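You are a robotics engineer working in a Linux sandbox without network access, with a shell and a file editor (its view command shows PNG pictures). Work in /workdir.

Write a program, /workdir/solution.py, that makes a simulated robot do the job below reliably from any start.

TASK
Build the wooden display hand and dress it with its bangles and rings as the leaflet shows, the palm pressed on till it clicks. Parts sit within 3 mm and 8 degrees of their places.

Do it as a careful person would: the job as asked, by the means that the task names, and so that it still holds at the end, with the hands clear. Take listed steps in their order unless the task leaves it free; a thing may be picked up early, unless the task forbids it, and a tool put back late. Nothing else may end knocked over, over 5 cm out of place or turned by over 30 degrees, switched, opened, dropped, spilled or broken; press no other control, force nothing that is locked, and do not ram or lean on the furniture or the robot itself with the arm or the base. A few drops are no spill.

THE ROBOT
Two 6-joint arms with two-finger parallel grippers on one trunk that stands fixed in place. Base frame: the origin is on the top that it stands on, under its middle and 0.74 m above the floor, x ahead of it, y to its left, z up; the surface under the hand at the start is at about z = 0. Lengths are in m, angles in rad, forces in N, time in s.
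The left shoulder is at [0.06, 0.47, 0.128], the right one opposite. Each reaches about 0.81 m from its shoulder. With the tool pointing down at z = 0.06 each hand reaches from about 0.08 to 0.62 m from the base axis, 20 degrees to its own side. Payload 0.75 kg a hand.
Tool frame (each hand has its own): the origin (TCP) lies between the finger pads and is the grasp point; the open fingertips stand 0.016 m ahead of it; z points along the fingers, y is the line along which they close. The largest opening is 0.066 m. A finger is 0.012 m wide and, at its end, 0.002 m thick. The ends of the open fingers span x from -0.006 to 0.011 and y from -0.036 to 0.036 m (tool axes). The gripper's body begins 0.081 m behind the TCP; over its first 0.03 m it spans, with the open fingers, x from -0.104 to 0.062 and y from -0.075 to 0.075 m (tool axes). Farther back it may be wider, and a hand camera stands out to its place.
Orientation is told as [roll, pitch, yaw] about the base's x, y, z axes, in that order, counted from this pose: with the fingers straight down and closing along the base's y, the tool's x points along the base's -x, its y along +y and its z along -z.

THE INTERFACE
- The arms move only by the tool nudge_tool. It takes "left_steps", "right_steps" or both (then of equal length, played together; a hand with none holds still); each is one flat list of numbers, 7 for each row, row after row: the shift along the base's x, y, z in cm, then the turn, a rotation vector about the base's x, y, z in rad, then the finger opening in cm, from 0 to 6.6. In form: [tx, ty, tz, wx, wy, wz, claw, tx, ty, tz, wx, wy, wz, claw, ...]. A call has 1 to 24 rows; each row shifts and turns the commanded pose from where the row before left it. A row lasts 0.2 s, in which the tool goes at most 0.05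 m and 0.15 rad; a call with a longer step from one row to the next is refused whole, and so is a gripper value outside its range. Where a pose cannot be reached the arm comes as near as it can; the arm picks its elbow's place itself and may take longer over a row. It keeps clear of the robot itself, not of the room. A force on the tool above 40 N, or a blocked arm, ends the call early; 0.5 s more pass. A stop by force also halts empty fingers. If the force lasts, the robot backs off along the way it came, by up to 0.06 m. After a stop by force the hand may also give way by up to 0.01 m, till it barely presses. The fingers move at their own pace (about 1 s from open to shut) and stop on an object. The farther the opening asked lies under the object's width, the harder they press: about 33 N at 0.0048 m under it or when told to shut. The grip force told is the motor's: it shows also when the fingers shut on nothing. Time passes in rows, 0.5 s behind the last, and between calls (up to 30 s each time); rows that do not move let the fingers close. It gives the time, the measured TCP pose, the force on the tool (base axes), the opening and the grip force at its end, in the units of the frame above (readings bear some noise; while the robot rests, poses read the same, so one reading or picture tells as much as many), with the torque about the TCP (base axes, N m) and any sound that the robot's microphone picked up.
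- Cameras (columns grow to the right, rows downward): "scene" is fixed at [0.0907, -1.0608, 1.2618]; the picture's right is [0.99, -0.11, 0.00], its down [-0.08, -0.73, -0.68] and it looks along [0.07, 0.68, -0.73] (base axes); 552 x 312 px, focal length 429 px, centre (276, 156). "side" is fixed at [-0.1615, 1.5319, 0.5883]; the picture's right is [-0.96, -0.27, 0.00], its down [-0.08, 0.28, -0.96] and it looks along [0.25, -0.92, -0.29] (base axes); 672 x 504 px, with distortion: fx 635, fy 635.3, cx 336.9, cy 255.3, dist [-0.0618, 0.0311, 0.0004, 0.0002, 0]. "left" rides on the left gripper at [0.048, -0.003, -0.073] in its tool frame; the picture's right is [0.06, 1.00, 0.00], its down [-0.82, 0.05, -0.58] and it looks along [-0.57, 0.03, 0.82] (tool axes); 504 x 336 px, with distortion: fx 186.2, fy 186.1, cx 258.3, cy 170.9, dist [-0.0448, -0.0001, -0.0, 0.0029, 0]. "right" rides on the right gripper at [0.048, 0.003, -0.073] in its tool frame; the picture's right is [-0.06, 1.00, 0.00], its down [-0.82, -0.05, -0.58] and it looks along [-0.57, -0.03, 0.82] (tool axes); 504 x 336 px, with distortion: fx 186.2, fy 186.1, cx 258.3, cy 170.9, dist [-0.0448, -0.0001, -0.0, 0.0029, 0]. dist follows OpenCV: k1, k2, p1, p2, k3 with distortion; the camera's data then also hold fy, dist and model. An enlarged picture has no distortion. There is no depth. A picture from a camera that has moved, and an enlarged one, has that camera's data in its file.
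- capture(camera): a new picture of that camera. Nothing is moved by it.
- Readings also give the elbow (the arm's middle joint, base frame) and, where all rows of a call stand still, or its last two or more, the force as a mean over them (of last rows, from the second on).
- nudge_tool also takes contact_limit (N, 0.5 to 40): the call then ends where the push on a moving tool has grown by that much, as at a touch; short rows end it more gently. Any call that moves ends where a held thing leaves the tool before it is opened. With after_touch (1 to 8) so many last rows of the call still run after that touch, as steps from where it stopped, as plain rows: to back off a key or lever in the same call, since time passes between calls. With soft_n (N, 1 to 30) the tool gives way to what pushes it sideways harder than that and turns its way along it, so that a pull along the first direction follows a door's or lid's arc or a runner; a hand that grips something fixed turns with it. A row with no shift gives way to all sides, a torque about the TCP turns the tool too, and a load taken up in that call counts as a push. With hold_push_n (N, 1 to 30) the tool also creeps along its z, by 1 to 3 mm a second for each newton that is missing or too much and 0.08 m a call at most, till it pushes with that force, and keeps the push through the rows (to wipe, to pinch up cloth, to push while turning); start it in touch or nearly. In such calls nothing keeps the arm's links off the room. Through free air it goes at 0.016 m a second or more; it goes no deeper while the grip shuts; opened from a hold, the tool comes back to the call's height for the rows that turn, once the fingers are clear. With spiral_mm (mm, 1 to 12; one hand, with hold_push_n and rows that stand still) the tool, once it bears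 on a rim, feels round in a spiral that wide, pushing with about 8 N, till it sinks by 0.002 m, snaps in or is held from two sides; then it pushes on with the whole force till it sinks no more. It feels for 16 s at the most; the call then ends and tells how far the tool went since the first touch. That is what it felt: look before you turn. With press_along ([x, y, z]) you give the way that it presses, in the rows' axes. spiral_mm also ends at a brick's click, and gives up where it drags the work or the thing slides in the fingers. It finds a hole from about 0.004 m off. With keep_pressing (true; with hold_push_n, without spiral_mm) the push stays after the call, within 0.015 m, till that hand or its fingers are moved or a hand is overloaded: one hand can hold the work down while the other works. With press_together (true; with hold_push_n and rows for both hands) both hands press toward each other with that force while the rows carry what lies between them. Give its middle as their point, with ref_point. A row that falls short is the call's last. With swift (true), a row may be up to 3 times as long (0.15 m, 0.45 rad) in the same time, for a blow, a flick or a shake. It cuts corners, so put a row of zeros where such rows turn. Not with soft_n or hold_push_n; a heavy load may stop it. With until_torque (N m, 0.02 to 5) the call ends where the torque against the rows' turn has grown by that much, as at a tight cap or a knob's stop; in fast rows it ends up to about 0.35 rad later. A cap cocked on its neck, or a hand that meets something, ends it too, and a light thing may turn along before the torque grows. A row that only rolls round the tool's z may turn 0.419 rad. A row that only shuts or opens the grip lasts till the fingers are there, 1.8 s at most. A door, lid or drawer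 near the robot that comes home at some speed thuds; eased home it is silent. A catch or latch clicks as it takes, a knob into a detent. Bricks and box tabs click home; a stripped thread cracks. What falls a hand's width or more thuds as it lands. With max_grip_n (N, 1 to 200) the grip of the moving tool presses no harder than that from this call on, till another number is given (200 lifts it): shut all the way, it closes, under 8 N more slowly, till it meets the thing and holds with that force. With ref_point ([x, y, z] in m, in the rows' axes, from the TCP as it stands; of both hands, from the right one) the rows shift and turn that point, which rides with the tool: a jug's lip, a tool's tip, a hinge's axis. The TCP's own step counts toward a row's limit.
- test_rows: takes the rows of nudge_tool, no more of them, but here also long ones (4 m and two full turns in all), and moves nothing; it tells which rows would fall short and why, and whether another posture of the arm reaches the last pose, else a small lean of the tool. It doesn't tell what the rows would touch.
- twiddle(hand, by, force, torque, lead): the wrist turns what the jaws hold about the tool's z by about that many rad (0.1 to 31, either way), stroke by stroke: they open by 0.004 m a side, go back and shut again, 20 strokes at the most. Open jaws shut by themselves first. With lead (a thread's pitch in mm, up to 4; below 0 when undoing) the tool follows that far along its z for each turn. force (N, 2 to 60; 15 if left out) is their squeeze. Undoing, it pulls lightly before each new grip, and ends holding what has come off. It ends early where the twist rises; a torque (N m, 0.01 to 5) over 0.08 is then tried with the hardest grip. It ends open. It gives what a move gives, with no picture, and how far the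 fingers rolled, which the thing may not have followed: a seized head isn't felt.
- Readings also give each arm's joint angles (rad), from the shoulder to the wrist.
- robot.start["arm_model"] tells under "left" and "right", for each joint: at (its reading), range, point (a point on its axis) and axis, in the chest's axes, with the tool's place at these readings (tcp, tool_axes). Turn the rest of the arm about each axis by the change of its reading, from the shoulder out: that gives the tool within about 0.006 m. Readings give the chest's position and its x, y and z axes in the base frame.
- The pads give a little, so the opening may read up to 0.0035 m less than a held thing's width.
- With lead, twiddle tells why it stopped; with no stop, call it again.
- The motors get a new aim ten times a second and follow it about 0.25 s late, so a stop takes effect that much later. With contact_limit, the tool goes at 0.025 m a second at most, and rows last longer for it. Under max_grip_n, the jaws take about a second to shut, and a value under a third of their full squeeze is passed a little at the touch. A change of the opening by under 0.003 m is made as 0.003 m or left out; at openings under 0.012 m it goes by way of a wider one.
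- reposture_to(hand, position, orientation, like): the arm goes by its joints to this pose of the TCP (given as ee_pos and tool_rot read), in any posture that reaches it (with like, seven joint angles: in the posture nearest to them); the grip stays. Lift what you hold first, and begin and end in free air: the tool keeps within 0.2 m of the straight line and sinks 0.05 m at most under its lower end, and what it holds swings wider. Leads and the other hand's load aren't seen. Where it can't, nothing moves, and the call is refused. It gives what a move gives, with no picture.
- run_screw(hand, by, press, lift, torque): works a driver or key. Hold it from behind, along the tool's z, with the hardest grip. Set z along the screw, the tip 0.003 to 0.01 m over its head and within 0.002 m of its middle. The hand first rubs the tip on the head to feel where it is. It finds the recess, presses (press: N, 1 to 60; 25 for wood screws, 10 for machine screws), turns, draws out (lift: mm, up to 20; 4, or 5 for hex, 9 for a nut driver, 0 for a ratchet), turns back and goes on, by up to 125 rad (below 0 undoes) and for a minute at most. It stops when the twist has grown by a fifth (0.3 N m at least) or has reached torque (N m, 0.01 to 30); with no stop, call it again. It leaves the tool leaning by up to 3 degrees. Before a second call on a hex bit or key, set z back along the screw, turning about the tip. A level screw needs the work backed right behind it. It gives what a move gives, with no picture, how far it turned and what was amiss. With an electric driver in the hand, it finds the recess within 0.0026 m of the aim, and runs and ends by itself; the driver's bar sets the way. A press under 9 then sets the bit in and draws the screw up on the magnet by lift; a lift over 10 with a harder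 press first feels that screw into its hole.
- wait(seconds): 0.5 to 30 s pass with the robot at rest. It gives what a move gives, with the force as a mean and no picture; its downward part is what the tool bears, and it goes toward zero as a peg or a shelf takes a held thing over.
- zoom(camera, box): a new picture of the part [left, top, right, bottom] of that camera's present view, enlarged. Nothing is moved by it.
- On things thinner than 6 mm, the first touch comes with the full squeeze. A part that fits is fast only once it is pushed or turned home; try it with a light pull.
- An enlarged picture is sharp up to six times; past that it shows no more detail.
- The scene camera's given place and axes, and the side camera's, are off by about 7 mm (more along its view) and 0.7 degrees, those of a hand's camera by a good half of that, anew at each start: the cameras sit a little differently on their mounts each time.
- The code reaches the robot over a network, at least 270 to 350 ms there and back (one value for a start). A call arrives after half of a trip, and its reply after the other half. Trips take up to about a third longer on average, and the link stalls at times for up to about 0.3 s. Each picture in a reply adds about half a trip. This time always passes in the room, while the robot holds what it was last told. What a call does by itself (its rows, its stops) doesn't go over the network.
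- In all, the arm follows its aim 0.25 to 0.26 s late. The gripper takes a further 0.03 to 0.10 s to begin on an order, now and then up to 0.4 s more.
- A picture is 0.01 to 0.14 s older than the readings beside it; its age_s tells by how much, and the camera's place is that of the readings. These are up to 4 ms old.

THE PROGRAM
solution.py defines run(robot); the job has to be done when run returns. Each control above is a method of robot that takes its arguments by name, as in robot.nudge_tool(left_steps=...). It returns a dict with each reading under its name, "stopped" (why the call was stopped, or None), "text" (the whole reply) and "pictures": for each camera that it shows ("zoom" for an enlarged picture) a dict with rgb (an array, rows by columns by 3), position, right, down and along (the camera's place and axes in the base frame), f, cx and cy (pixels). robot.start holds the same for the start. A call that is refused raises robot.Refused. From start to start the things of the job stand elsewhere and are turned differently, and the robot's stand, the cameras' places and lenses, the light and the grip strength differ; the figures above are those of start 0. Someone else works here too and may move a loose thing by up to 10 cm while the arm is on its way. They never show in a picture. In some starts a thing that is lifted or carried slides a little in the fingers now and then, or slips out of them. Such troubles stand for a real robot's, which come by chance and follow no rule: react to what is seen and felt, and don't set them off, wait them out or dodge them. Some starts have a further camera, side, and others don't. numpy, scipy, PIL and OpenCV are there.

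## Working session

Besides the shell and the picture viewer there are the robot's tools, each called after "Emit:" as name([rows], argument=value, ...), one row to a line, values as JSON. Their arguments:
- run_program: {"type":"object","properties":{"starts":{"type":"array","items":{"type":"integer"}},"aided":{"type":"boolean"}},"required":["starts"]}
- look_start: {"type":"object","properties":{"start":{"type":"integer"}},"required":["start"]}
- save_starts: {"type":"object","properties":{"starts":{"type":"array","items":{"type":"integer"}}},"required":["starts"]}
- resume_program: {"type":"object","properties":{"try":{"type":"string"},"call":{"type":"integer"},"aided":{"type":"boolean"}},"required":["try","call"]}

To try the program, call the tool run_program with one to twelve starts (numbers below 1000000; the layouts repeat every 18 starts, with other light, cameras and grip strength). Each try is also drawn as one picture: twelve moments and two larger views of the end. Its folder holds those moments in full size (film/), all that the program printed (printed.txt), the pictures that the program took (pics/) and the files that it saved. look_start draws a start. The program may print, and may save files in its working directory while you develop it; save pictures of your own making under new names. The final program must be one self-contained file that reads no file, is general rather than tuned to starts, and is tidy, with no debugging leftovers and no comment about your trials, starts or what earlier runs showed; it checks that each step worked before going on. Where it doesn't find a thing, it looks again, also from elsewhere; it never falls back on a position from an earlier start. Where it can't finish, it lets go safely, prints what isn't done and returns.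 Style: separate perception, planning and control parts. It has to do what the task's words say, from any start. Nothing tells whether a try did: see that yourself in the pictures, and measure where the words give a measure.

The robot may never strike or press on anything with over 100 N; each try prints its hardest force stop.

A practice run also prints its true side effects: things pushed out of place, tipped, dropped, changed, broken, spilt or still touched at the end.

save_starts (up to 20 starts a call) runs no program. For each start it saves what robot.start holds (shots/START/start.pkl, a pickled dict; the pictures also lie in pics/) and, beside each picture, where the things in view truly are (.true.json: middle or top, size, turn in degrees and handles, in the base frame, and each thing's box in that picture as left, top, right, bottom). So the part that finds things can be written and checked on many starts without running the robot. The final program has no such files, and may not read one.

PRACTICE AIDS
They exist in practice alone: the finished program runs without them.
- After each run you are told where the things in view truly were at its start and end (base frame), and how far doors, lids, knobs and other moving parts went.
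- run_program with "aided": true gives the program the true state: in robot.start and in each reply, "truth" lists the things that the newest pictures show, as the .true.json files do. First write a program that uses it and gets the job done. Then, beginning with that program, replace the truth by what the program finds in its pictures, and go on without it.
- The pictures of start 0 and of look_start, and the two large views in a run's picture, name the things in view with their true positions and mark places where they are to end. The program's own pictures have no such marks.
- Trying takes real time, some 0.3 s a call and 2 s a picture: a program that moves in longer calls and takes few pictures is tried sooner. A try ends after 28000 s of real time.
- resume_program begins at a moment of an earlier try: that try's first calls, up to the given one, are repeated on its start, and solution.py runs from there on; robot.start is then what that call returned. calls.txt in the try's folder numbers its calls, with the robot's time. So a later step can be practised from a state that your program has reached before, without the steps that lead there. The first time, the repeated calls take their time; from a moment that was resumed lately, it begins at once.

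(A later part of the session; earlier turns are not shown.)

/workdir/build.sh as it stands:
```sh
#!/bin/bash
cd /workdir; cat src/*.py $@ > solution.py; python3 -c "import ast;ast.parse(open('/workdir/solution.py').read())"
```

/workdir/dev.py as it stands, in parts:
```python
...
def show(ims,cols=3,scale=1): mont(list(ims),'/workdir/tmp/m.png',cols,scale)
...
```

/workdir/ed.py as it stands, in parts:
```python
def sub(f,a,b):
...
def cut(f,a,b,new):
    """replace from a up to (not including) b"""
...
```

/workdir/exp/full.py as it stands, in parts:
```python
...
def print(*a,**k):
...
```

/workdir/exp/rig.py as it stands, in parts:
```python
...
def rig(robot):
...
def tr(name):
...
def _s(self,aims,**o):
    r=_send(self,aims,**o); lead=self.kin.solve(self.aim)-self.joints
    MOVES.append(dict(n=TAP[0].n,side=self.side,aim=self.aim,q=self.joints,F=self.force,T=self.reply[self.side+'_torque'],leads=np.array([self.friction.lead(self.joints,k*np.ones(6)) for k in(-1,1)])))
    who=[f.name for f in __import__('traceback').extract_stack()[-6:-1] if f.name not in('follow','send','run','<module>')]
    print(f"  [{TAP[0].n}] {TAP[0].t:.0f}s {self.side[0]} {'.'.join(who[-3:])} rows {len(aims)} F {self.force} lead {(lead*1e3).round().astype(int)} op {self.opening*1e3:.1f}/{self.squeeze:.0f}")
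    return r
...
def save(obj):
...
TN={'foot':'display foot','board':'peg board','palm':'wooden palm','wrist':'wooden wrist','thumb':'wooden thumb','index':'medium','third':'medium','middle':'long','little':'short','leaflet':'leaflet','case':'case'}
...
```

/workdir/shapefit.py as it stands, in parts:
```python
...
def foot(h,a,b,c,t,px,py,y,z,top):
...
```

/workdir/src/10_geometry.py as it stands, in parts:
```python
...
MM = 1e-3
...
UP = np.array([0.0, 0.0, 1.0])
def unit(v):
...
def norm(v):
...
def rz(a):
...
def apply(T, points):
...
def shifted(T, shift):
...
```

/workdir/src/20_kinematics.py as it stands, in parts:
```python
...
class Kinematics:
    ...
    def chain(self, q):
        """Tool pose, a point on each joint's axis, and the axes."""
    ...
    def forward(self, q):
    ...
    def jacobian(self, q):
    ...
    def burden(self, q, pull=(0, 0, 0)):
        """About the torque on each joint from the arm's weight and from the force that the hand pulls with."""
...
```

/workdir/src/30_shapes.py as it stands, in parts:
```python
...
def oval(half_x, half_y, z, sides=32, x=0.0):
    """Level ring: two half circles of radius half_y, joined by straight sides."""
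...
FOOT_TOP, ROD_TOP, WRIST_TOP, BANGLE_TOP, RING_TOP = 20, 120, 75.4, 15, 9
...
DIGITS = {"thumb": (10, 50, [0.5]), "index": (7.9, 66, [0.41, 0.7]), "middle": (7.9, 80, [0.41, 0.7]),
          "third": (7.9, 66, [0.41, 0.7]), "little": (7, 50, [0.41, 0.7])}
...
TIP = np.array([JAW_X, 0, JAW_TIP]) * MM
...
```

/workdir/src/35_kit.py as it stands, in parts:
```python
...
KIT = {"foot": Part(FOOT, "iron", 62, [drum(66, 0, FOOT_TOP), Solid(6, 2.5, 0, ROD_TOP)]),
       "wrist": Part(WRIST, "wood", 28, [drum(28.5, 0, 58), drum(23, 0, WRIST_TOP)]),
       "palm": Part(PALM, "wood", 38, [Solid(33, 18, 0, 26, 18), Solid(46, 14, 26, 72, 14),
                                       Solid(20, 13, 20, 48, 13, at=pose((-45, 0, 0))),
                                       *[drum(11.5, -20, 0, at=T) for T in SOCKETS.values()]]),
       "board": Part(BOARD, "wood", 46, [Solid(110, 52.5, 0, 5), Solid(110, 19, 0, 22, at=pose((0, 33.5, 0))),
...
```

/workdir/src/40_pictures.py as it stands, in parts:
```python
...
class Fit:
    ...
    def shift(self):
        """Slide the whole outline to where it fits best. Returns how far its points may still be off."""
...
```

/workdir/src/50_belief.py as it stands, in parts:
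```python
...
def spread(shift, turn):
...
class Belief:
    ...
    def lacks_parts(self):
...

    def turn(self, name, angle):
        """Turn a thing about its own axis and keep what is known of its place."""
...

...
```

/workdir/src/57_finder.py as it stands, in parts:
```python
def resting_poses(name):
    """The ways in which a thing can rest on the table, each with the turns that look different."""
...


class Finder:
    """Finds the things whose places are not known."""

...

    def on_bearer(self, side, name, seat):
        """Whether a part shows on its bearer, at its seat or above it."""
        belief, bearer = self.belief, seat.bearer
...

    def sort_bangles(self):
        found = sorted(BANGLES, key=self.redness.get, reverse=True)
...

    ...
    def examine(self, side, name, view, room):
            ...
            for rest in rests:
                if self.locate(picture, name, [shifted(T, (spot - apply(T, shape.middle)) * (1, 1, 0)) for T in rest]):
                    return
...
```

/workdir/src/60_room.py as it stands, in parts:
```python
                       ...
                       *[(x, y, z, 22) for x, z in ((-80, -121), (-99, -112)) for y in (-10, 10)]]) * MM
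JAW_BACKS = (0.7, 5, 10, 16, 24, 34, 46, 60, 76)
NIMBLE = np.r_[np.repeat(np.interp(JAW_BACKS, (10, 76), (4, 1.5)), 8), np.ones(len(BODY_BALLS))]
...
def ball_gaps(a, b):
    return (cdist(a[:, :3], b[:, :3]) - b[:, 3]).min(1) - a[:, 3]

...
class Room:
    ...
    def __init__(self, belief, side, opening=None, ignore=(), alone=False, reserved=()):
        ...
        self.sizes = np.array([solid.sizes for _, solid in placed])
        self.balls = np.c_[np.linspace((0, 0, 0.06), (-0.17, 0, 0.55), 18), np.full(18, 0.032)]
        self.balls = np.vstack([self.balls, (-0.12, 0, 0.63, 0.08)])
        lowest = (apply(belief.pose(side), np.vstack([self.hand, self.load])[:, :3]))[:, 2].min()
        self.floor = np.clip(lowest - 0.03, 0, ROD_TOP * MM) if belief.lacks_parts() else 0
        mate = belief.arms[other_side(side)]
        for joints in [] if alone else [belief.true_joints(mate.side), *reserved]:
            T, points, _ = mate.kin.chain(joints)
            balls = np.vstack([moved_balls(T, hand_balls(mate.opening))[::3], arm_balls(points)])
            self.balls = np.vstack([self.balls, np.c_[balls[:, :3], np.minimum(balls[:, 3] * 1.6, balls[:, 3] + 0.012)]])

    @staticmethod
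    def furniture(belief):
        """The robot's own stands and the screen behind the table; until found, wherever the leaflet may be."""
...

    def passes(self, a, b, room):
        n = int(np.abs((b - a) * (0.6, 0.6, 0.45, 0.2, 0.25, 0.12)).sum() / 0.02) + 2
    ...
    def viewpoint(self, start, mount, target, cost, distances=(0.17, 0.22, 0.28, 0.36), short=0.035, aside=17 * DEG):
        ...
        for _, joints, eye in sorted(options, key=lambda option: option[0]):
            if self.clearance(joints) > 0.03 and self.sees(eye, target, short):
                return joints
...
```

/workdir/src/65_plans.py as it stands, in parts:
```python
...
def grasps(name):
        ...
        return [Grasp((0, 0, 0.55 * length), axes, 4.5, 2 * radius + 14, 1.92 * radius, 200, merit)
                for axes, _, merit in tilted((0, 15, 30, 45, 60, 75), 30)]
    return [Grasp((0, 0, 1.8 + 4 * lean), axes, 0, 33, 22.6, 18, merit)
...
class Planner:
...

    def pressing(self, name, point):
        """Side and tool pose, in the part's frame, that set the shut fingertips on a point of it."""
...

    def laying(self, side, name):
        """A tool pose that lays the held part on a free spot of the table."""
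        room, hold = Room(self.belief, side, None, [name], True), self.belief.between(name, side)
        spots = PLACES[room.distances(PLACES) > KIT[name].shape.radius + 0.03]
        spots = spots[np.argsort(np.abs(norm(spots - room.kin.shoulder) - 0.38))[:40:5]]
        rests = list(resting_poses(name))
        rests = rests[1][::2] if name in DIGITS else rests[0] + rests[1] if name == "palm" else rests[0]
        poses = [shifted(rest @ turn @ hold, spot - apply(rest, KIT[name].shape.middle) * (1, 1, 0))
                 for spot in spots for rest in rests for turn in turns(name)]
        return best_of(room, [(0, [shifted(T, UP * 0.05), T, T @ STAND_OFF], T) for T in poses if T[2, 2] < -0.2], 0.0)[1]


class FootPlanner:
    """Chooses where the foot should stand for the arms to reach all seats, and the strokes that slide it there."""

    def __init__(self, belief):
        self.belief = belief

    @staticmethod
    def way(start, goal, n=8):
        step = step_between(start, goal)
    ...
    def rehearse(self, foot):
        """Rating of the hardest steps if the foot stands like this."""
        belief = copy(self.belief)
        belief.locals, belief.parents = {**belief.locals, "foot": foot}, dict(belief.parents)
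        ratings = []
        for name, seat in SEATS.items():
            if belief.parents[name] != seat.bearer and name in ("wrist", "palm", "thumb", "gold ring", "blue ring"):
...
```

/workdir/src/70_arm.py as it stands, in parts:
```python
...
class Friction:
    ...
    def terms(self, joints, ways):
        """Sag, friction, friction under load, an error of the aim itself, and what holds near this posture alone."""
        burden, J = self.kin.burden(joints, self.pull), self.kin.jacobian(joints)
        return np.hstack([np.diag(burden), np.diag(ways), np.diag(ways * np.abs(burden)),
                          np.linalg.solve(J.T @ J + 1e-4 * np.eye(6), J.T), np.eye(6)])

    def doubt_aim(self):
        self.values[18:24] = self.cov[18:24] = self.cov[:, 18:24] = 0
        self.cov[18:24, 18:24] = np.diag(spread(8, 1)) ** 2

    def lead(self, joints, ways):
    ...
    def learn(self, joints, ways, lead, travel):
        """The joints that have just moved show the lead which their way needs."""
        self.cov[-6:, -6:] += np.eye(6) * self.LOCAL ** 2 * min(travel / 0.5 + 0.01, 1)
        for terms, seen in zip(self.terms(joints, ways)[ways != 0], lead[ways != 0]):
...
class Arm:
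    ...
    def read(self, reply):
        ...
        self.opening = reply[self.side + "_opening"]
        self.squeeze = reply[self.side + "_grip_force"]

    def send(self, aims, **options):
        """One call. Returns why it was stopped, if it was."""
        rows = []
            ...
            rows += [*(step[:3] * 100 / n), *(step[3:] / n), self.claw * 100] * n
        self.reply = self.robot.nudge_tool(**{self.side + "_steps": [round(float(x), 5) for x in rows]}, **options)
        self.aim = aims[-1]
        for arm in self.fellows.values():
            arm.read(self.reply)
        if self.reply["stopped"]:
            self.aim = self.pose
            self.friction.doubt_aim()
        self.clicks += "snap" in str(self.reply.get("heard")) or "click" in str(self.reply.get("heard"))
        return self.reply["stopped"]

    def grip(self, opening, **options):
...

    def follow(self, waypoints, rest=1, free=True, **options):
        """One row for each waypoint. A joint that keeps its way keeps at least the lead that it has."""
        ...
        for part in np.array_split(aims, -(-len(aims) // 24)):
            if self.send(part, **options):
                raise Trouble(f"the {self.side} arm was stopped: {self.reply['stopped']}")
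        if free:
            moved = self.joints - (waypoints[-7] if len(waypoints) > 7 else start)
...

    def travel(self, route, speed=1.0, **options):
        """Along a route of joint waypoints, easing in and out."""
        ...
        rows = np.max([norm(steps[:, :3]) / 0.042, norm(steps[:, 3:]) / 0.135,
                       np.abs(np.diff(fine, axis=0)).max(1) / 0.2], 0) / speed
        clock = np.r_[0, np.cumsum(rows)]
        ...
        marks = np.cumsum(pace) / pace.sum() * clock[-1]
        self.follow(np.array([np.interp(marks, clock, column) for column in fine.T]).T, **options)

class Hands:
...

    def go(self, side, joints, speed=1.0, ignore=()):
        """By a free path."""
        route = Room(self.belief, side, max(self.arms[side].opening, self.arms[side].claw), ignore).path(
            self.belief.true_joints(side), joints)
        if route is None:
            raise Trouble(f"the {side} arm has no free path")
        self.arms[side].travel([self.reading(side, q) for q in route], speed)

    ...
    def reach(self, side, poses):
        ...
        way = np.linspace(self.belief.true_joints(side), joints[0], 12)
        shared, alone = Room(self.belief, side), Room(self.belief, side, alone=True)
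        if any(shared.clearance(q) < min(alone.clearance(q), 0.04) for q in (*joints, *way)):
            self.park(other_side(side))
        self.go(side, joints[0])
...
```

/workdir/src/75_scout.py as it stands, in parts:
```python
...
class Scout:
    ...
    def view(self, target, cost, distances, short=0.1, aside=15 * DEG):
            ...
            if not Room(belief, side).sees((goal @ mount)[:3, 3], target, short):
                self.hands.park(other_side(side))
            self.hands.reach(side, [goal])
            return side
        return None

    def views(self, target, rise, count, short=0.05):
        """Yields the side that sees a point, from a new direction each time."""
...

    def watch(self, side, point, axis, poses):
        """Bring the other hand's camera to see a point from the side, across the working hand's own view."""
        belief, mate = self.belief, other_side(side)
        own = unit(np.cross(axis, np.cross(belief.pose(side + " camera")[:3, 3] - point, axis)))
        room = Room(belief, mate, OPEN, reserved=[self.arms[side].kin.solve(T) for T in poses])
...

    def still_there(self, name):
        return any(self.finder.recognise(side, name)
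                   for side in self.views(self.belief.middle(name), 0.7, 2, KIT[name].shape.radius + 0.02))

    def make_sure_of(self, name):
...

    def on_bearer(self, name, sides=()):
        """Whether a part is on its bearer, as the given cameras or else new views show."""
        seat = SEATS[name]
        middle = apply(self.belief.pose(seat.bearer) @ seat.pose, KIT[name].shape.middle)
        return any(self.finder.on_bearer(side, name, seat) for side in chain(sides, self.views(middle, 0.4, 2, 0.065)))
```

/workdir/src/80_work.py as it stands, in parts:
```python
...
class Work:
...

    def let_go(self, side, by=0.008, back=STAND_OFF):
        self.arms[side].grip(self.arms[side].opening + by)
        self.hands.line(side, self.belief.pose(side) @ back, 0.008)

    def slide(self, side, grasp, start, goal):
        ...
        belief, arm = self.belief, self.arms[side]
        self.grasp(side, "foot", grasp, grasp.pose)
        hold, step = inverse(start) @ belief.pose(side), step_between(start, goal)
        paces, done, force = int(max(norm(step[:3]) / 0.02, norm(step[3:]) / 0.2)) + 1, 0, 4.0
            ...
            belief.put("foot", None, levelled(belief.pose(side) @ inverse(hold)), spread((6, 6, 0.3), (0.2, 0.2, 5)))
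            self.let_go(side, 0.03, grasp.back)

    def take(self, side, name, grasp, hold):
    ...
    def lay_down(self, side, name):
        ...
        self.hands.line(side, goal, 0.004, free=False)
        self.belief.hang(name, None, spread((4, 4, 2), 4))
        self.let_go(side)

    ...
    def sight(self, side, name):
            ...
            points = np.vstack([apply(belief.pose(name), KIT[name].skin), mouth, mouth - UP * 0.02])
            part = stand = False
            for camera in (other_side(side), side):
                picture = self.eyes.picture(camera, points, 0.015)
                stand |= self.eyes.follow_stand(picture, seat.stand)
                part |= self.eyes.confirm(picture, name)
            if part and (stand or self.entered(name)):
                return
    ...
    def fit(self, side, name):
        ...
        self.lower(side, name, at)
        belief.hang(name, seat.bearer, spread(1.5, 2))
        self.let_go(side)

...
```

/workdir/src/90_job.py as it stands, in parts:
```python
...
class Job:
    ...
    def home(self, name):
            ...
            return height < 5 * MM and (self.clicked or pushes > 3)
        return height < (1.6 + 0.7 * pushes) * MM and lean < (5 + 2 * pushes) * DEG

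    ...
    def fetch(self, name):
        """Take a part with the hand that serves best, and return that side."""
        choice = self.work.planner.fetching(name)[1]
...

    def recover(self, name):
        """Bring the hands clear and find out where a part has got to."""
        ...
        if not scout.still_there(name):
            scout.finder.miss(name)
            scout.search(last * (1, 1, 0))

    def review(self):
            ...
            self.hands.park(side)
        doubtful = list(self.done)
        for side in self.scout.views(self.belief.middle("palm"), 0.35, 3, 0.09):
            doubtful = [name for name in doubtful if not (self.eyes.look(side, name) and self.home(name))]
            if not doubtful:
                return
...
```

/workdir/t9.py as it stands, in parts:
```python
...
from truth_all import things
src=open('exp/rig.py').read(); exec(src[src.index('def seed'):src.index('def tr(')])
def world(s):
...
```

View /workdir/tmp/m.png

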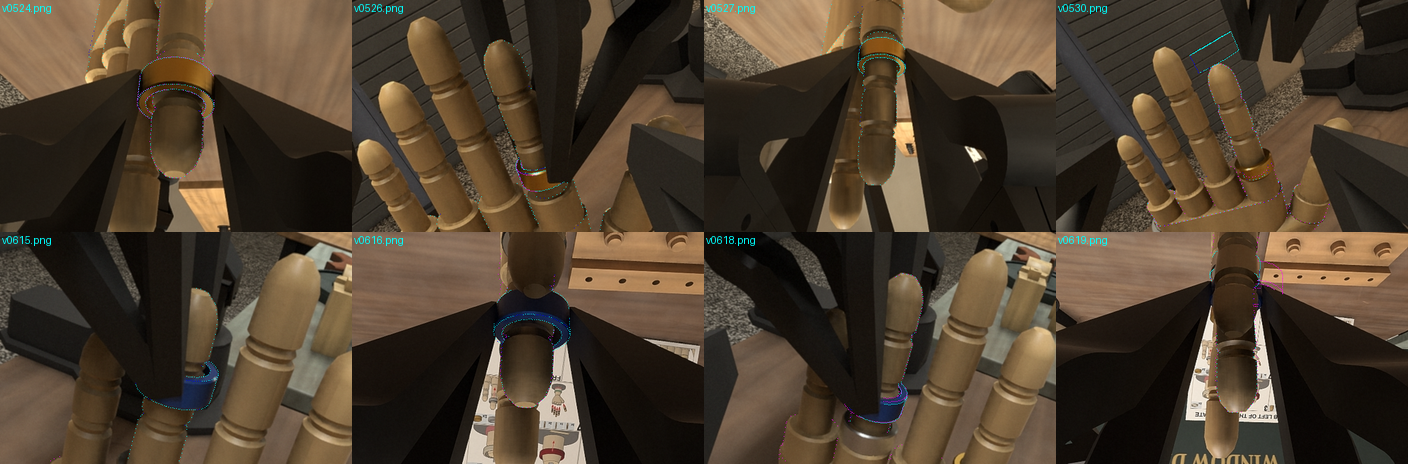

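```bash
cd /workdir && cat ed.py && cat > p1.py <<'E'
from ed import *
f='src/70_arm.py'
sub(f,'''        burden, J = self.kin.burden(joints, self.pull), self.kin.jacobian(joints)
''','''        burden, J = self.kin.burden(joints, self.pull), self.kin.jacobian(joints)
        J[3:] = self.kin.forward(joints)[:3, :3].T @ J[3:]
''')
sub(f,'''    def doubt_aim(self):
        self.values[18:24] = self.cov[18:24] = self.cov[:, 18:24] = 0
        self.cov[18:24, 18:24] = np.diag(spread(8, 1)) ** 2
''','''    def doubt_aim(self, deviations):
        self.cov[18:24, 18:24] += np.diag(deviations) ** 2
''')
sub(f,'''        self.cov[-6:, -6:] += np.eye(6) * self.LOCAL''','''        self.doubt_aim(spread(0.15, 0.03))
        self.cov[-6:, -6:] += np.eye(6) * self.LOCAL''')
sub(f,'''        self.squeeze = reply[self.side + "_grip_force"]
''','')
sub(f,'''        self.reply = self.robot.nudge_tool(**{self.side + "_steps": [round(float(x), 5) for x in rows]}, **options)
        self.aim = aims[-1]
        for arm in self.fellows.values():
            arm.read(self.reply)
        if self.reply["stopped"]:
            self.aim = self.pose
            self.friction.doubt_aim()
        self.clicks += "snap" in str(self.reply.get("heard")) or "click" in str(self.reply.get("heard"))
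        return self.reply["stopped"]
''','''        reply = self.robot.nudge_tool(**{self.side + "_steps": [round(float(x), 5) for x in rows]}, **options)
        self.aim = aims[-1]
        for arm in self.fellows.values():
            arm.read(reply)
        if reply["stopped"] or "out of reach" in reply["text"]:
            self.aim = self.kin.forward(self.joints + self.friction.lead(self.joints, np.zeros(6)))
            self.friction.doubt_aim(spread(7, 1.5))
        self.clicks += any(sound in str(reply.get("heard")) for sound in ("snap", "click"))
        return reply["stopped"]
''')
sub(f,'"""One call. Returns why it was stopped, if it was."""','"""One call. Returns why it was stopped, if it was. A call that falls short leaves the aim in doubt."""')
sub(f,'''    def follow(self, waypoints, rest=1, free=True, **options):''','''    def follow(self, waypoints, rest=1, free=True):''')
sub(f,'''            if self.send(part, **options):
                raise Trouble(f"the {self.side} arm was stopped: {self.reply['stopped']}")
''','''            if stopped := self.send(part):
                raise Trouble(f"the {self.side} arm was {stopped}")
''')
sub(f,'def travel(self, route, speed=1.0, **options):','def travel(self, route):')
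sub(f,'.max(1) / 0.2], 0) / speed','.max(1) / 0.2], 0)')
sub(f,'for column in fine.T]).T, **options)','for column in fine.T]).T)')
sub(f,'''    def go(self, side, joints, speed=1.0, ignore=()):
        """By a free path."""
        route = Room(self.belief, side, max(self.arms[side].opening, self.arms[side].claw), ignore).path(
            self.belief.true_joints(side), joints)
''','''    def go(self, side, joints):
        """By a free path."""
        arm = self.arms[side]
        route = Room(self.belief, side, max(arm.opening, arm.claw)).path(self.belief.true_joints(side), joints)
''')
sub(f,'self.arms[side].travel([self.reading(side, q) for q in route], speed)','arm.travel([self.reading(side, q) for q in route])')
sub(f,'''        shared, alone = Room(self.belief, side), Room(self.belief, side, alone=True)
        if any(shared.clearance(q) < min(alone.clearance(q), 0.04) for q in (*joints, *way)):
''','''        room = Room(self.belief, side)
        if any(room.apart(q) < 0.04 for q in (*joints, *way[2:])):
''')

f='src/60_room.py'
cut(f,'''        self.balls = np.c_[np.linspace((0, 0, 0.06)''','''    @staticmethod
    def furniture''','''        lowest = (apply(belief.pose(side), np.vstack([self.hand, self.load])[:, :3]))[:, 2].min()
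        self.floor = np.clip(lowest - 0.03, 0, ROD_TOP * MM) if belief.lacks_parts() else 0
        mate, self.mate = belief.arms[other_side(side)], np.zeros((0, 4))
        for joints in [] if alone else [belief.true_joints(mate.side), *reserved]:
            T, points, _ = mate.kin.chain(joints)
            self.mate = np.vstack([self.mate, moved_balls(T, hand_balls(mate.opening))[::3], arm_balls(points)])
        self.mate[:, 3] += np.minimum(0.6 * self.mate[:, 3], 0.012)
        self.balls = np.vstack([MAST_BALLS, self.mate])

''')
sub(f,'''JAW_BACKS = (0.7''','''MAST_BALLS = np.vstack([np.linspace((0, 0, 0.06, 0.032), (-0.17, 0, 0.55, 0.032), 18), (-0.12, 0, 0.63, 0.08)])
JAW_BACKS = (0.7''')
sub(f,"(cdist(a[:, :3], b[:, :3]) - b[:, 3]).min(1) - a[:, 3]","(cdist(a[:, :3], b[:, :3]) - b[:, 3]).min(1, initial=1.0) - a[:, 3]")
sub(f,'''    def passes(self, a, b, room):''','''    def apart(self, joints):
        """Least distance from the other arm."""
        T, points, _ = self.kin.chain(joints)
        return ball_gaps(np.vstack([moved_balls(T, self.hand), arm_balls(points)]), self.mate).min()

    def passes(self, a, b, room):''')
sub(f,'if self.clearance(joints) > 0.03 and self.sees(eye, target, short):','if self.clearance(joints) > 0.03 and self.apart(joints) > 0.042 and self.sees(eye, target, short):')

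f='src/65_plans.py'
sub(f,'tilted((0, 15, 30, 45, 60, 75), 30)]','tilted((0, 15, 30, 45, 60, 75, 90, 110, 130), 30)]')
sub(f,'''    def pressing(self, name, point):''','''    def taking(self, name):
        """The side, grasp and tool pose in the part's frame that serve best for taking alone."""
        options = [(*self.picking(side, name, grasp, 0.03), side, grasp)
                   for side in self.belief.arms for grasp in grasps(name)]
        _, hold, side, grasp = max(options, key=lambda option: option[0])
        return None if hold is None else (side, grasp, hold)

    def release(self, side, name):
        """The widest opening, up to 3 cm more, at which the jaws keep clear of all that is around the held part."""
        joints = self.belief.true_joints(side)
        openings = np.minimum(self.belief.arms[side].opening + np.arange(8, 33, 4) * MM, OPEN)
        clear = [Room(self.belief, side, opening, [name]).clearance(joints, True) for opening in openings]
        return openings[np.minimum.accumulate(clear) >= min(clear[0] - 1e-4, 0.022)][-1]

    def pressing(self, name, point):''')
cut(f,'''    def laying(self, side, name):''','''class FootPlanner''','''    def laying(self, side, name):
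        """A tool pose that lays the held part on a free spot of the table, if it can be so that it is easy to fit."""
        room, hold = Room(self.belief, side, None, [name], True), self.belief.between(name, side)
        spots = PLACES[room.distances(PLACES) > KIT[name].shape.radius + 0.04]
        spots = spots[np.argsort(np.abs(norm(spots - room.kin.shoulder) - 0.4) + 0.3 * np.abs(spots[:, 1]))[:40:5]]
        rests = list(resting_poses(name))
        rests = rests[1] if name in DIGITS else rests[0] + rests[1] if name == "palm" else rests[0]
        options = []
        for place in (centred(name, rest, spot) for spot in spots for rest in rests[::2]):
            poses = [T for T in (place @ turn @ hold for turn in turns(name)) if T[2, 2] < -0.2]
            options.append((*best_of(room, [(0, [shifted(T, UP * 0.05), T, T @ STAND_OFF], T) for T in poses]), place))
        options = sorted((option for option in options if option[1] is not None), key=lambda option: -option[0])
        rated = [(rating + 2 * max(Planner(self.belief.supposing(name, place)).fetching(name)[0], -3), T)
                 for rating, T, place in options[:36:2]]
        return max(rated, key=lambda pair: pair[0], default=(0, None))[1]


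''')
sub(f,'''        belief = copy(self.belief)
        belief.locals, belief.parents = {**belief.locals, "foot": foot}, dict(belief.parents)
        ratings = []
''','''        belief, ratings = self.belief.supposing("foot", foot), []
''')
f='src/50_belief.py'
sub(f,'''    def turn(self, name, angle):''','''    def supposing(self, name, place):
        """A belief to plan with, in which a thing rests on the table at another place."""
        other = copy(self)
        other.locals, other.parents = {**self.locals, name: place}, {**self.parents, name: None}
        return other

    def turn(self, name, angle):''')

f='src/57_finder.py'
sub(f,'''class Finder:''','''def centred(name, rest, spot):
    """A resting pose, shifted so that the thing's middle lies over a spot."""
    return shifted(rest, (spot - apply(rest, KIT[name].shape.middle)) * (1, 1, 0))


class Finder:''')
sub(f,'[shifted(T, (spot - apply(T, shape.middle)) * (1, 1, 0)) for T in rest]','[centred(name, T, spot) for T in rest]')
cut(f,'''        """Whether a part shows on its bearer, at its seat or above it."""''','''    def sort_bangles''','''        """Whether a part shows on its bearer, near its seat or else higher up."""
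        belief, bearer = self.belief, seat.bearer
        guesses, near = [seat.lifted(height) for height in np.arange(0, seat.entry, 0.003)], 5 if name in DIGITS else 3
        points = [apply(belief.pose(bearer) @ T, KIT[name].skin) for T in (seat.lifted(-0.015), guesses[-1])]
        picture = self.eyes.picture(side, np.vstack(points))
        self.eyes.follow_stand(picture, seat.stand)
        aside = 0.4 if name in DIGITS else 0.8
        play = spread((aside, aside, 1.5), (2.5, 2.5, 2.5 if name == "palm" else 0))
        for some in filter(None, (guesses[:near], guesses[near:])):
            fit, guess = self.best_guess(picture, name, bearer, some, play, 0.25)
            if fit.support >= 0.7:
                belief.put(name, bearer, guess, play)
                belief.absorb(name, fit)
                return True
        return False

''')

f='src/75_scout.py'
cut(f,'''    def views(self, target, rise''','''    def watch(''','''    def views(self, target, cost, count, short):
        """Yields the side that sees a point, from a new direction each time."""
        used = []
        for _ in range(count):
            side = self.view(target, lambda way: cost(way) + sum(3 * max(way @ other, 0) ** 4 for other in used),
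                             (0.24, 0.3, 0.38), short)
            if side:
                used.append(self.way_to_camera(side, target))
                yield side

    def way_to_camera(self, side, point):
        return unit(self.belief.pose(side + " camera")[:3, 3] - point)

''')
sub(f,'np.cross(belief.pose(side + " camera")[:3, 3] - point, axis)','np.cross(self.way_to_camera(side, point), axis)')
sub(f,'''        return any(self.finder.recognise(side, name)
                   for side in self.views(self.belief.middle(name), 0.7, 2, KIT[name].shape.radius + 0.02))
''','''        sides = self.views(self.belief.middle(name), lambda way: 3 * abs(way[2] - 0.7), 2, KIT[name].shape.radius + 0.02)
        return any(self.finder.recognise(side, name) for side in sides)
''')
s=open(f).read(); s=s[:s.index('    def on_bearer(')]+'''    def on_bearer(self, name, sides=()):
        """Whether a part is on its bearer, as those given cameras that see it from the side or else new views show."""
        seat = SEATS[name]
        place = self.belief.pose(seat.bearer) @ seat.pose
        middle, axis = apply(place, KIT[name].shape.middle), place[:3, 2]
        sides = chain([side for side in sides if self.way_to_camera(side, middle) @ axis < 0.6],
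                      self.views(middle, lambda way: 4 * abs(way @ axis - 0.35), 2, 0.065))
        return any(self.finder.on_bearer(side, name, seat) for side in sides)


'''; open(f,'w').write(s)

f='src/80_work.py'
sub(f,'''    def let_go(self, side, by=0.008, back=STAND_OFF):
        self.arms[side].grip(self.arms[side].opening + by)
''','''    def let_go(self, side, name, back=STAND_OFF):
        self.arms[side].grip(self.planner.release(side, name))
''')
sub(f,'''        self.grasp(side, "foot", grasp, grasp.pose)
''','''        self.hands.park(other_side(side))
        self.grasp(side, "foot", grasp, grasp.pose)
''')
sub(f,'''            self.let_go(side, 0.03, grasp.back)
''','''            arm.friction.doubt_aim(spread(2, 0.5))
            self.let_go(side, "foot", grasp.back)
''')
sub(f,'''spread((4, 4, 2), 4))
        self.let_go(side)''','''spread((4, 4, 2), 4))
        self.let_go(side, name)''')
sub(f,'''spread(1.5, 2))
        self.let_go(side)''','''spread(1.5, 2))
        self.let_go(side, name)''')
sub(f,'''            part = stand = False
            for camera in (other_side(side), side):
                picture = self.eyes.picture(camera, points, 0.015)
                stand |= self.eyes.follow_stand(picture, seat.stand)
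                part |= self.eyes.confirm(picture, name)
''','''            pictures = [self.eyes.picture(camera, points, 0.015) for camera in (other_side(side), side)]
            part = stand = False
            for picture in pictures:
                stand |= self.eyes.follow_stand(picture, seat.stand)
                part |= self.eyes.confirm(picture, name)
            self.eyes.accept(name, self.eyes.fit(pictures[0], name), 0.7)
''')

f='src/90_job.py'
sub(f,'return height < (1.6 + 0.7 * pushes) * MM and','return height < ((0.8 if name in DIGITS else 1.6) + 0.7 * pushes) * MM and')
cut(f,'''        """Take a part with the hand that serves best''','''    def recover(''','''        """Take a part so that it can be seated, and return the side. If need be, it is first laid elsewhere."""
        work, planner = self.work, self.work.planner
        if name == "palm" and not planner.fetching(name)[1]:
            self.stand_foot()
        for _ in range(3):
            direct = planner.fetching(name)[1]
            if not (choice := direct or planner.taking(name)):
                break
            side, grasp, hold = choice
            work.take(side, name, grasp, hold)
            if direct:
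                return side
            work.lay_down(side, name)
            self.recover(name)
        raise Trouble(f"no hand can take the {name} and seat it")

''')
cut(f,'''        doubtful = list(self.done)''','''            if not doubtful:''','''        doubtful, across = [name for name in self.done if name != "wrist"], self.belief.pose("palm")[:3, 0]
        for side in self.scout.views(self.belief.middle("palm"),
                                     lambda way: 4 * abs(way[2] - 0.35) + 2 * abs(way @ across), 3, 0.09):
            doubtful = [name for name in doubtful
                        if not (self.scout.finder.on_bearer(side, name, SEATS[name]) and self.home(name))]
''')
f='exp/rig.py'
sub(f,",T=self.reply[self.side+'_torque']","")
sub(f,"/{self.squeeze:.0f}","")
E
python3 p1.py && ./build.sh exp/rig.py exp/full.py && sed -n '/^class Room/,/def furniture/p' src/60_room.py | tail -16 && head -12 dev.py
```

```text
def sub(f,a,b):
    f='/workdir/'+f; s=open(f).read(); assert s.count(a)==1,(f,s.count(a),a[:70]); open(f,'w').write(s.replace(a,b))
def cut(f,a,b,new):
    """replace from a up to (not including) b"""
    f='/workdir/'+f; s=open(f).read(); assert s.count(a)==1,(f,s.count(a),a[:70]); i=s.index(a); j=s.index(b,i) if b else len(s); open(f,'w').write(s[:i]+new+s[j:])
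            else:
                placed += [(belief.pose(name), solid) for solid in KIT[name].solids]
        views = np.array([inverse(T @ solid.local) for T, solid in placed])
        self.turns, self.shifts = views[:, :3, :3].reshape(-1, 3).T, views[:, :3, 3]
        self.sizes = np.array([solid.sizes for _, solid in placed])
        lowest = (apply(belief.pose(side), np.vstack([self.hand, self.load])[:, :3]))[:, 2].min()
        self.floor = np.clip(lowest - 0.03, 0, ROD_TOP * MM) if belief.lacks_parts() else 0
        mate, self.mate = belief.arms[other_side(side)], np.zeros((0, 4))
        for joints in [] if alone else [belief.true_joints(mate.side), *reserved]:
            T, points, _ = mate.kin.chain(joints)
            self.mate = np.vstack([self.mate, moved_balls(T, hand_balls(mate.opening))[::3], arm_balls(points)])
        self.mate[:, 3] += np.minimum(0.6 * self.mate[:, 3], 0.012)
        self.balls = np.vstack([MAST_BALLS, self.mate])

    @staticmethod
    def furniture(belief):
import glob,pickle,sys,time
for _f in sorted(glob.glob('/workdir/src/*.py')): exec(compile(open(_f).read(),_f,'exec'))
from mont import mont
np.set_printoptions(precision=3,suppress=True,linewidth=170)
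def show(ims,cols=3,scale=1): mont(list(ims),'/workdir/tmp/m.png',cols,scale)
def load(run): return pickle.load(open(f'/workdir/runs/{run}/log.pkl','rb'))
import json
def loadpic(path):
    p=json.load(open(path+'.json')); p={k:(np.array(v) if isinstance(v,list) else v) for k,v in p.items()}
    p['rgb']=cv2.imread(path+'.png')[...,::-1].copy(); return p
def proj(p,P):
    d=np.asarray(P)-p['position']; z=d@p['along']
```

```bash
cd /workdir && cat > exp/drops.py <<'E'
def _drops(self):
    for side in self.arms:
        self.hands.shift(side, UP * 0.05, 0.03); self.hands.park(side)
    self.scout.survey()
    W,B=self.work,self.belief
    for name in ('gold ring','index','blue ring','little','thumb','wrist'):
        print('=====',name); save(self); stage='take'
        try:
            side,grasp,hold=W.planner.taking(name)
            W.grasp(side,name,grasp,hold); W.origins[name]=B.parents[name],B.locals[name]; B.hang(name,side,spread(1.2,2.5),TIP)
            self.hands.shift(side,UP*0.024,0.004,rest=0,free=False)
            self.arms[side].claw=min(self.arms[side].opening+0.008,OPEN); self.hands.shift(side,(0.01,0.01,0.03),0.005)
            stage='recover'; self.recover(name)
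            builtins.print(f'[{TAP[0].n}]',name,B.parents[name],(B.middle(name)*1e3).round(),[(np.round(np.array(c)*1e3),t) for c,y,t in tr(TN.get(name,name.split()[-1]))])
            if B.parents[name] is None:
                stage='retake'; side,grasp,hold=W.planner.taking(name); W.take(side,name,grasp,hold)
                stage='lay'; W.lay_down(side,name); stage='recover2'; self.recover(name)
        except Exception as e:
            print(traceback.format_exc()); builtins.print(f'[{TAP[0].n}]',name,'FAILED in',stage,repr(e)[:100])
            if name in B.missing or B.root(name):
                B.missing=[n for n in B.missing if n!=name]; B.put(name,None,pose((2,2,0)),spread(1,1))
            for s in self.arms: self.arms[s].grip(0.04); self.hands.withdraw(s)
Job.run=_drops
E
./build.sh exp/rig.py exp/full.py exp/drops.py
```

```text
(no output)
```

Emit:
run_program(starts=[8,12,14], aided=true)

```text
start 8: the program ran to its end; ended at 336 s after 197 calls; force stops 0; side effects: none; picture: runs/027_start8/film.png
truly, at the start (base frame, m): display foot middle [0.272, -0.022, 0.06], turned 114.0 degrees; wooden wrist middle [0.139, -0.184, 0.038], turned 77.0 degrees; resin bangle middle [0.231, -0.367, 0.008], turned -142.0 degrees; resin bangle middle [0.368, -0.48, 0.008], turned -122.0 degrees; resin bangle middle [0.49, -0.232, 0.008], turned -73.0 degrees; wooden thumb middle [0.407, 0.013, 0.032], turned -65.0 degrees; medium wooden finger middle [0.262, 0.271, 0.049], turned -110.0 degrees; long wooden finger middle [0.233, 0.19, 0.056], turned -110.0 degrees; medium wooden finger middle [0.205, 0.109, 0.049], turned -110.0 degrees; short wooden finger middle [0.248, 0.231, 0.041], turned -110.0 degrees; band ring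 middle [0.178, 0.21, 0.023], turned -110.0 degrees; band ring middle [0.154, 0.144, 0.023], turned -110.0 degrees; band ring middle [0.201, 0.276, 0.023], turned -110.0 degrees; wooden palm middle [0.341, -0.218, 0.015], turned -160.0 degrees; peg board middle [0.202, 0.202, 0.012], turned -110.0 degrees; leaflet middle [0.57, 0.189, 0.133], turned -88.0 degrees
truly, at the end (base frame, m): display foot middle [0.272, -0.022, 0.06], turned 114.0 degrees; wooden wrist middle [0.152, -0.121, 0.038], turned 77.0 degrees; resin bangle middle [0.231, -0.367, 0.008], turned -142.0 degrees; resin bangle middle [0.368, -0.48, 0.008], turned -122.0 degrees; resin bangle middle [0.49, -0.232, 0.008], turned -73.0 degrees; wooden thumb middle [0.426, -0.055, 0.01], turned 22.0 degrees; medium wooden finger middle [0.262, 0.272, 0.049], turned -98.0 degrees; long wooden finger middle [0.233, 0.191, 0.056], turned -110.0 degrees; medium wooden finger middle [0.204, 0.11, 0.049], turned -110.0 degrees; short wooden finger middle [0.248, 0.231, 0.041], turned -93.0 degrees; band ring middle [0.178, 0.212, 0.023], turned -110.0 degrees; band ring middle [0.154, 0.145, 0.023], turned -110.0 degrees; band ring middle [0.202, 0.277, 0.023], turned -109.0 degrees; wooden palm middle [0.341, -0.218, 0.015], turned -160.0 degrees; peg board middle [0.202, 0.203, 0.012], turned -110.0 degrees; necklace case middle [0.61, -0.49, 0.053], turned -87.0 degrees
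[57] gold ring board [190. 210.  22.] [(array([178., 211.,  23.]), 0), (array([154., 144.,  23.]), 0), (array([201., 276.,  23.]), 0)]
[76] index board [275. 271.  49.] [(array([262., 271.,  49.]), 0), (array([205., 109.,  49.]), 0)]
[96] blue ring board [216. 276.  22.] [(array([178., 212.,  23.]), 0), (array([154., 145.,  23.]), 0), (array([202., 278.,  23.]), 0)]
[116] little board [261. 231.  41.] [(array([248., 231.,  41.]), 0)]
[144] thumb None [389. -15.  10.] [(array([376., -13.,  10.]), 90)]
[150] thumb FAILED in retake Trouble('the thumb is not where it was')
[170] wrist None [ 149. -185.   38.] [(array([ 143., -188.,   38.]), 0)]
[197] Not done: wrist, red bangle, white bangle, green bangle, palm, thumb, index, middle, third, little, gold ring, silver ring, blue ring.

start 12: the program ran to its end; ended at 538 s after 313 calls; force stops 0; side effects: none; picture: runs/027_start12/film.png
truly, at the start (base frame, m): display foot middle [0.386, 0.025, 0.06], turned 146.0 degrees; wooden wrist middle [0.313, -0.143, 0.038], turned -3.0 degrees; resin bangle middle [0.279, -0.337, 0.008], turned -93.0 degrees; resin bangle middle [0.042, -0.278, 0.008], turned -100.0 degrees; resin bangle middle [0.463, -0.163, 0.008], turned -96.0 degrees; wooden thumb middle [0.205, 0.249, 0.032], turned 60.0 degrees; medium wooden finger middle [0.339, 0.372, 0.049], turned -73.0 degrees; long wooden finger middle [0.364, 0.29, 0.056], turned -73.0 degrees; medium wooden finger middle [0.388, 0.207, 0.049], turned -73.0 degrees; short wooden finger middle [0.351, 0.331, 0.041], turned -73.0 degrees; band ring middle [0.307, 0.273, 0.023], turned -73.0 degrees; band ring middle [0.327, 0.206, 0.023], turned -73.0 degrees; band ring middle [0.287, 0.34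, 0.023], turned -73.0 degrees; wooden palm middle [0.14, -0.104, 0.015], turned -150.0 degrees; necklace case middle [0.66, -0.44, 0.053], turned -87.0 degrees; necklace case middle [0.66, -0.44, 0.018], turned -94.0 degrees
truly, at the end (base frame, m): display foot middle [0.386, 0.025, 0.06], turned 146.0 degrees; wooden wrist middle [0.322, -0.21, 0.038], turned -3.0 degrees; resin bangle middle [0.279, -0.337, 0.008], turned -93.0 degrees; resin bangle middle [0.042, -0.278, 0.008], turned -100.0 degrees; resin bangle middle [0.463, -0.163, 0.008], turned -96.0 degrees; wooden thumb middle [0.202, 0.25, 0.032], turned 82.0 degrees; medium wooden finger middle [0.344, 0.372, 0.049], turned -61.0 degrees; long wooden finger middle [0.366, 0.289, 0.056], turned -73.0 degrees; medium wooden finger middle [0.39, 0.207, 0.049], turned -74.0 degrees; short wooden finger middle [0.311, 0.327, 0.013], turned 13.0 degrees; band ring middle [0.309, 0.272, 0.023], turned -74.0 degrees; band ring middle [0.328, 0.206, 0.023], turned -74.0 degrees; band ring middle [0.29, 0.339, 0.023], turned -78.0 degrees; wooden palm middle [0.14, -0.104, 0.015], turned -150.0 degrees; peg board middle [0.335, 0.28, 0.012], turned -74.0 degrees; leaflet middle [0.564, 0.403, 0.133], turned -100.0 degrees
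[54] gold ring board [306. 279.  22.] [(array([306., 272.,  23.]), 0), (array([327., 206.,  23.]), 0), (array([287., 340.,  23.]), 0)]
[75] index board [337. 379.  49.] [(array([339., 373.,  49.]), 0), (array([388., 208.,  49.]), 0)]
[98] blue ring board [287. 346.  21.] [(array([306., 272.,  23.]), 0), (array([327., 206.,  23.]), 0), (array([287., 339.,  23.]), 0)]
[247] little None [487. 275.   7.] [(array([311., 327.,  13.]), 90)]
[247] little FAILED in retake TypeError('cannot unpack non-iterable NoneType object')
[268] thumb None [202. 257.  32.] [(array([204., 249.,  32.]), 0)]
[282] thumb FAILED in lay Trouble('there is no room to lay the thumb down')
[305] wrist None [ 314. -141.   38.] [(array([ 315., -145.,   38.]), 0)]
[308] wrist FAILED in retake Trouble('the wrist is not where it was')
[313] Not done: wrist, red bangle, white bangle, green bangle, palm, thumb, index, middle, third, little, gold ring, silver ring, blue ring.

start 14: the program ran to its end; ended at 371 s after 219 calls; force stops 0; side effects: none; picture: runs/027_start14/film.png
truly, at the start (base frame, m): display foot middle [0.222, -0.059, 0.06], turned -165.0 degrees; wooden wrist middle [0.416, -0.147, 0.038], turned 5.0 degrees; resin bangle middle [0.453, -0.452, 0.008], turned -178.0 degrees; resin bangle middle [0.166, -0.224, 0.008], turned 146.0 degrees; resin bangle middle [0.527, -0.21, 0.008], turned 30.0 degrees; wooden thumb middle [0.283, -0.171, 0.032], turned -50.0 degrees; medium wooden finger middle [0.376, 0.252, 0.049], turned -85.0 degrees; long wooden finger middle [0.383, 0.166, 0.056], turned -85.0 degrees; medium wooden finger middle [0.39, 0.08, 0.049], turned -85.0 degrees; short wooden finger middle [0.379, 0.209, 0.041], turned -85.0 degrees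; band ring middle [0.324, 0.161, 0.023], turned -85.0 degrees; band ring middle [0.33, 0.091, 0.023], turned -85.0 degrees; band ring middle [0.318, 0.231, 0.023], turned -85.0 degrees; wooden palm middle [0.312, -0.347, 0.015], turned 101.0 degrees; peg board middle [0.349, 0.163, 0.012], turned -85.0 degrees; leaflet middle [0.635, 0.129, 0.133], turned -94.0 degrees
truly, at the end (base frame, m): display foot middle [0.222, -0.059, 0.06], turned -165.0 degrees; wooden wrist middle [0.397, -0.08, 0.038], turned 1.0 degrees; resin bangle middle [0.453, -0.452, 0.008], turned -178.0 degrees; resin bangle middle [0.166, -0.224, 0.008], turned 146.0 degrees; resin bangle middle [0.527, -0.21, 0.008], turned 30.0 degrees; wooden thumb middle [0.319, -0.201, 0.009], turned 149.0 degrees; medium wooden finger middle [0.376, 0.251, 0.049], turned -92.0 degrees; long wooden finger middle [0.383, 0.167, 0.056], turned -85.0 degrees; medium wooden finger middle [0.39, 0.081, 0.049], turned -85.0 degrees; short wooden finger middle [0.38, 0.209, 0.041], turned -111.0 degrees; band ring middle [0.325, 0.161, 0.023], turned -85.0 degrees; band ring middle [0.33, 0.092, 0.023], turned -85.0 degrees; band ring middle [0.32, 0.23, 0.023], turned -85.0 degrees; wooden palm middle [0.312, -0.347, 0.015], turned 101.0 degrees; peg board middle [0.35, 0.163, 0.012], turned -85.0 degrees
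[67] gold ring board [325. 163.  22.] [(array([324., 160.,  23.]), 0), (array([330.,  91.,  23.]), 0), (array([318., 231.,  23.]), 0)]
[86] index board [375. 255.  49.] [(array([375., 251.,  49.]), 0), (array([390.,  80.,  49.]), 0)]
[106] blue ring board [320. 233.  21.] [(array([324., 160.,  23.]), 0), (array([330.,  91.,  23.]), 0), (array([320., 230.,  23.]), 0)]
[130] little board [381. 212.  40.] [(array([380., 209.,  41.]), 0)]
[155] thumb None [ 246. -163.    8.] [(array([ 243., -164.,   10.]), 90)]
[196] wrist None [ 418. -145.   37.] [(array([ 415., -147.,   38.]), 0)]
[219] Not done: wrist, red bangle, white bangle, green bangle, palm, thumb, index, middle, third, little, gold ring, silver ring, blue ring.
```

```bash
cd /workdir && grep -E "\[30[5-8]\]" runs/027_start12/log.txt | cut -c1-150; cat > p2.py <<'E'
from ed import *
f='src/57_finder.py'
sub(f,'''def resting_poses(name):''','''DECKS = {"board": np.array([(x, y, z) for x in (-80, -27, 27, 80) for y, z in ((-40, 5), (-4, 5), (33.5, 22))]) * MM,
         "foot": oval(50, 50, FOOT_TOP, 6) * MM}


def resting_poses(name):''')
sub(f,'''    def sort_bangles(self):''','''    def on_deck(self, side, name, deck, room):
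        """Whether a small part that is missing shows lying on the board or on the foot."""
        belief = self.belief
        picture = self.eyes.picture(side, apply(belief.pose(deck), KIT[deck].skin))
        self.eyes.confirm(picture, deck)
        rests, play = list(resting_poses(name))[name in DIGITS], spread((14, 14, 1.5), (5, 5, 7))
        found = []
        for spot in DECKS[deck]:
            guesses = [shifted(centred(name, rest, spot), UP * spot[2]) for rest in rests]
            fit, guess = self.best_guess(picture, name, deck, guesses, play)
            middle = apply(belief.pose(picture.camera) @ fit.placed, KIT[name].shape.middle)
            if fit.support >= 0.8 and room.distances(middle[None])[0] > 0.001:
                found.append((fit, guess))
        if found:
            fit, guess = max(found, key=lambda pair: pair[0].score)
            belief.put(name, deck, guess, play)
            belief.absorb(name, fit)
            belief.missing.remove(name)
        return bool(found)

    def sort_bangles(self):''')
f='src/75_scout.py'
sub(f,'''    def still_there(self, name):''','''    def find_fallen(self, name, last):
        """Look for a part near where it fell: on the board and the foot, where two views must agree, then all around."""
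        belief, finder = self.belief, self.finder
        for deck in DECKS:
            finder.miss(name)
            if KIT[name].girth > 0.02 or norm((belief.middle(deck) - last)[:2]) > 0.2:
                continue
            for side in self.views(belief.pose(deck)[:3, 3], lambda way: 8 * abs(way[2] - 0.85), 4, 0.13):
                if name in belief and finder.recognise(side, name):
                    return
                finder.miss(name)
                finder.on_deck(side, name, deck, Room(belief, side))
        finder.miss(name)
        self.search(last * (1, 1, 0))

    def still_there(self, name):''')
f='src/90_job.py'
sub(f,'''            scout.finder.miss(name)
            scout.search(last * (1, 1, 0))
''','''            scout.find_fallen(name, last)
''')
f='src/65_plans.py'
cut(f,'''        rests = list(resting_poses(name))
        rests = rests[1] if''','''        rated = [(rating + 2''','''        rests, options = list(resting_poses(name)), []
        for some in rests[::-1] if name in DIGITS else [rests[0] + rests[1]] if name == "palm" else rests:
            for place in [] if options else [centred(name, rest, spot) for spot in spots for rest in some[::2]]:
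                poses = [T for T in (place @ turn @ hold for turn in turns(name)) if T[2, 2] < -0.2]
                rating, best = best_of(room, [(0, [shifted(T, UP * 0.05), T, T @ STAND_OFF], T) for T in poses])
                if best is not None:
                    options.append((rating, best, place))
        options.sort(key=lambda option: -option[0])
''')
f='exp/drops.py'
sub(f,"self.hands.shift(side,UP*0.024,0.004,rest=0,free=False)","self.hands.shift(side,UP*0.03,0.004,rest=0,free=False); self.hands.shift(side,rz(TAP[0].n*2.4)[:,0]*(0.017 if 'ring' in name else 0.008),0.004)")
sub(f,"('gold ring','index','blue ring','little','thumb','wrist')","('gold ring','index','blue ring','little')")
sub(f,"if B.parents[name] is None:","if B.parents[name] is None or norm((B.locals[name]-W.origins[name][1])[:3,3])>0.004:")
E
python3 p2.py && ./build.sh exp/rig.py exp/full.py exp/drops.py
```

```text
    [305] r wrist: ok sup 0.96 sh 1.00 sur 0.8 d [ 1.4 -0.5  0.3] -> [ 314.2 -140.7   -0.2] [ 0.6 -0.1  0.6]
  [306] 524s r reach.go.travel rows 8 F [-5.2 -8.1 -1.8] lead [  0   3 -20   2   6  -1] op 66.0
    [307] r foot: ok sup 0.92 sh 0.89 sur 0.5 d [-0.2 -0.1  0.1] -> [386.3  29.3  -0.8] [ -0.1   0.2 147.5]
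    [307] r board: NO sup 0.90 sh 0.10 sur 0.9 d [ 0.2  0.4 -0.2] -> [333.4 285.5  -1.1] [ -0.5  -0.1 -74. ]
    [307] r green bangle: ok sup 1.00 sh 0.24 sur 1.1 d [ 0.4 -0.2 -0.3] -> [ 465.4 -159.8   -0.1] [-0.3  0.  -6. ]
    [307] r wrist: NO sup 0.00 sh 1.00 sur 0.2 d [-0.2  0.1 -0. ] -> [ 314.2 -140.7   -0.2] [ 0.6 -0.1  0.6]
    [308] r wrist: NO sup 0.00 sh 1.00 sur 0.2 d [-0.2  0.1  0.1] -> [ 314.2 -140.7   -0.2] [ 0.6 -0.1  0.6]
```

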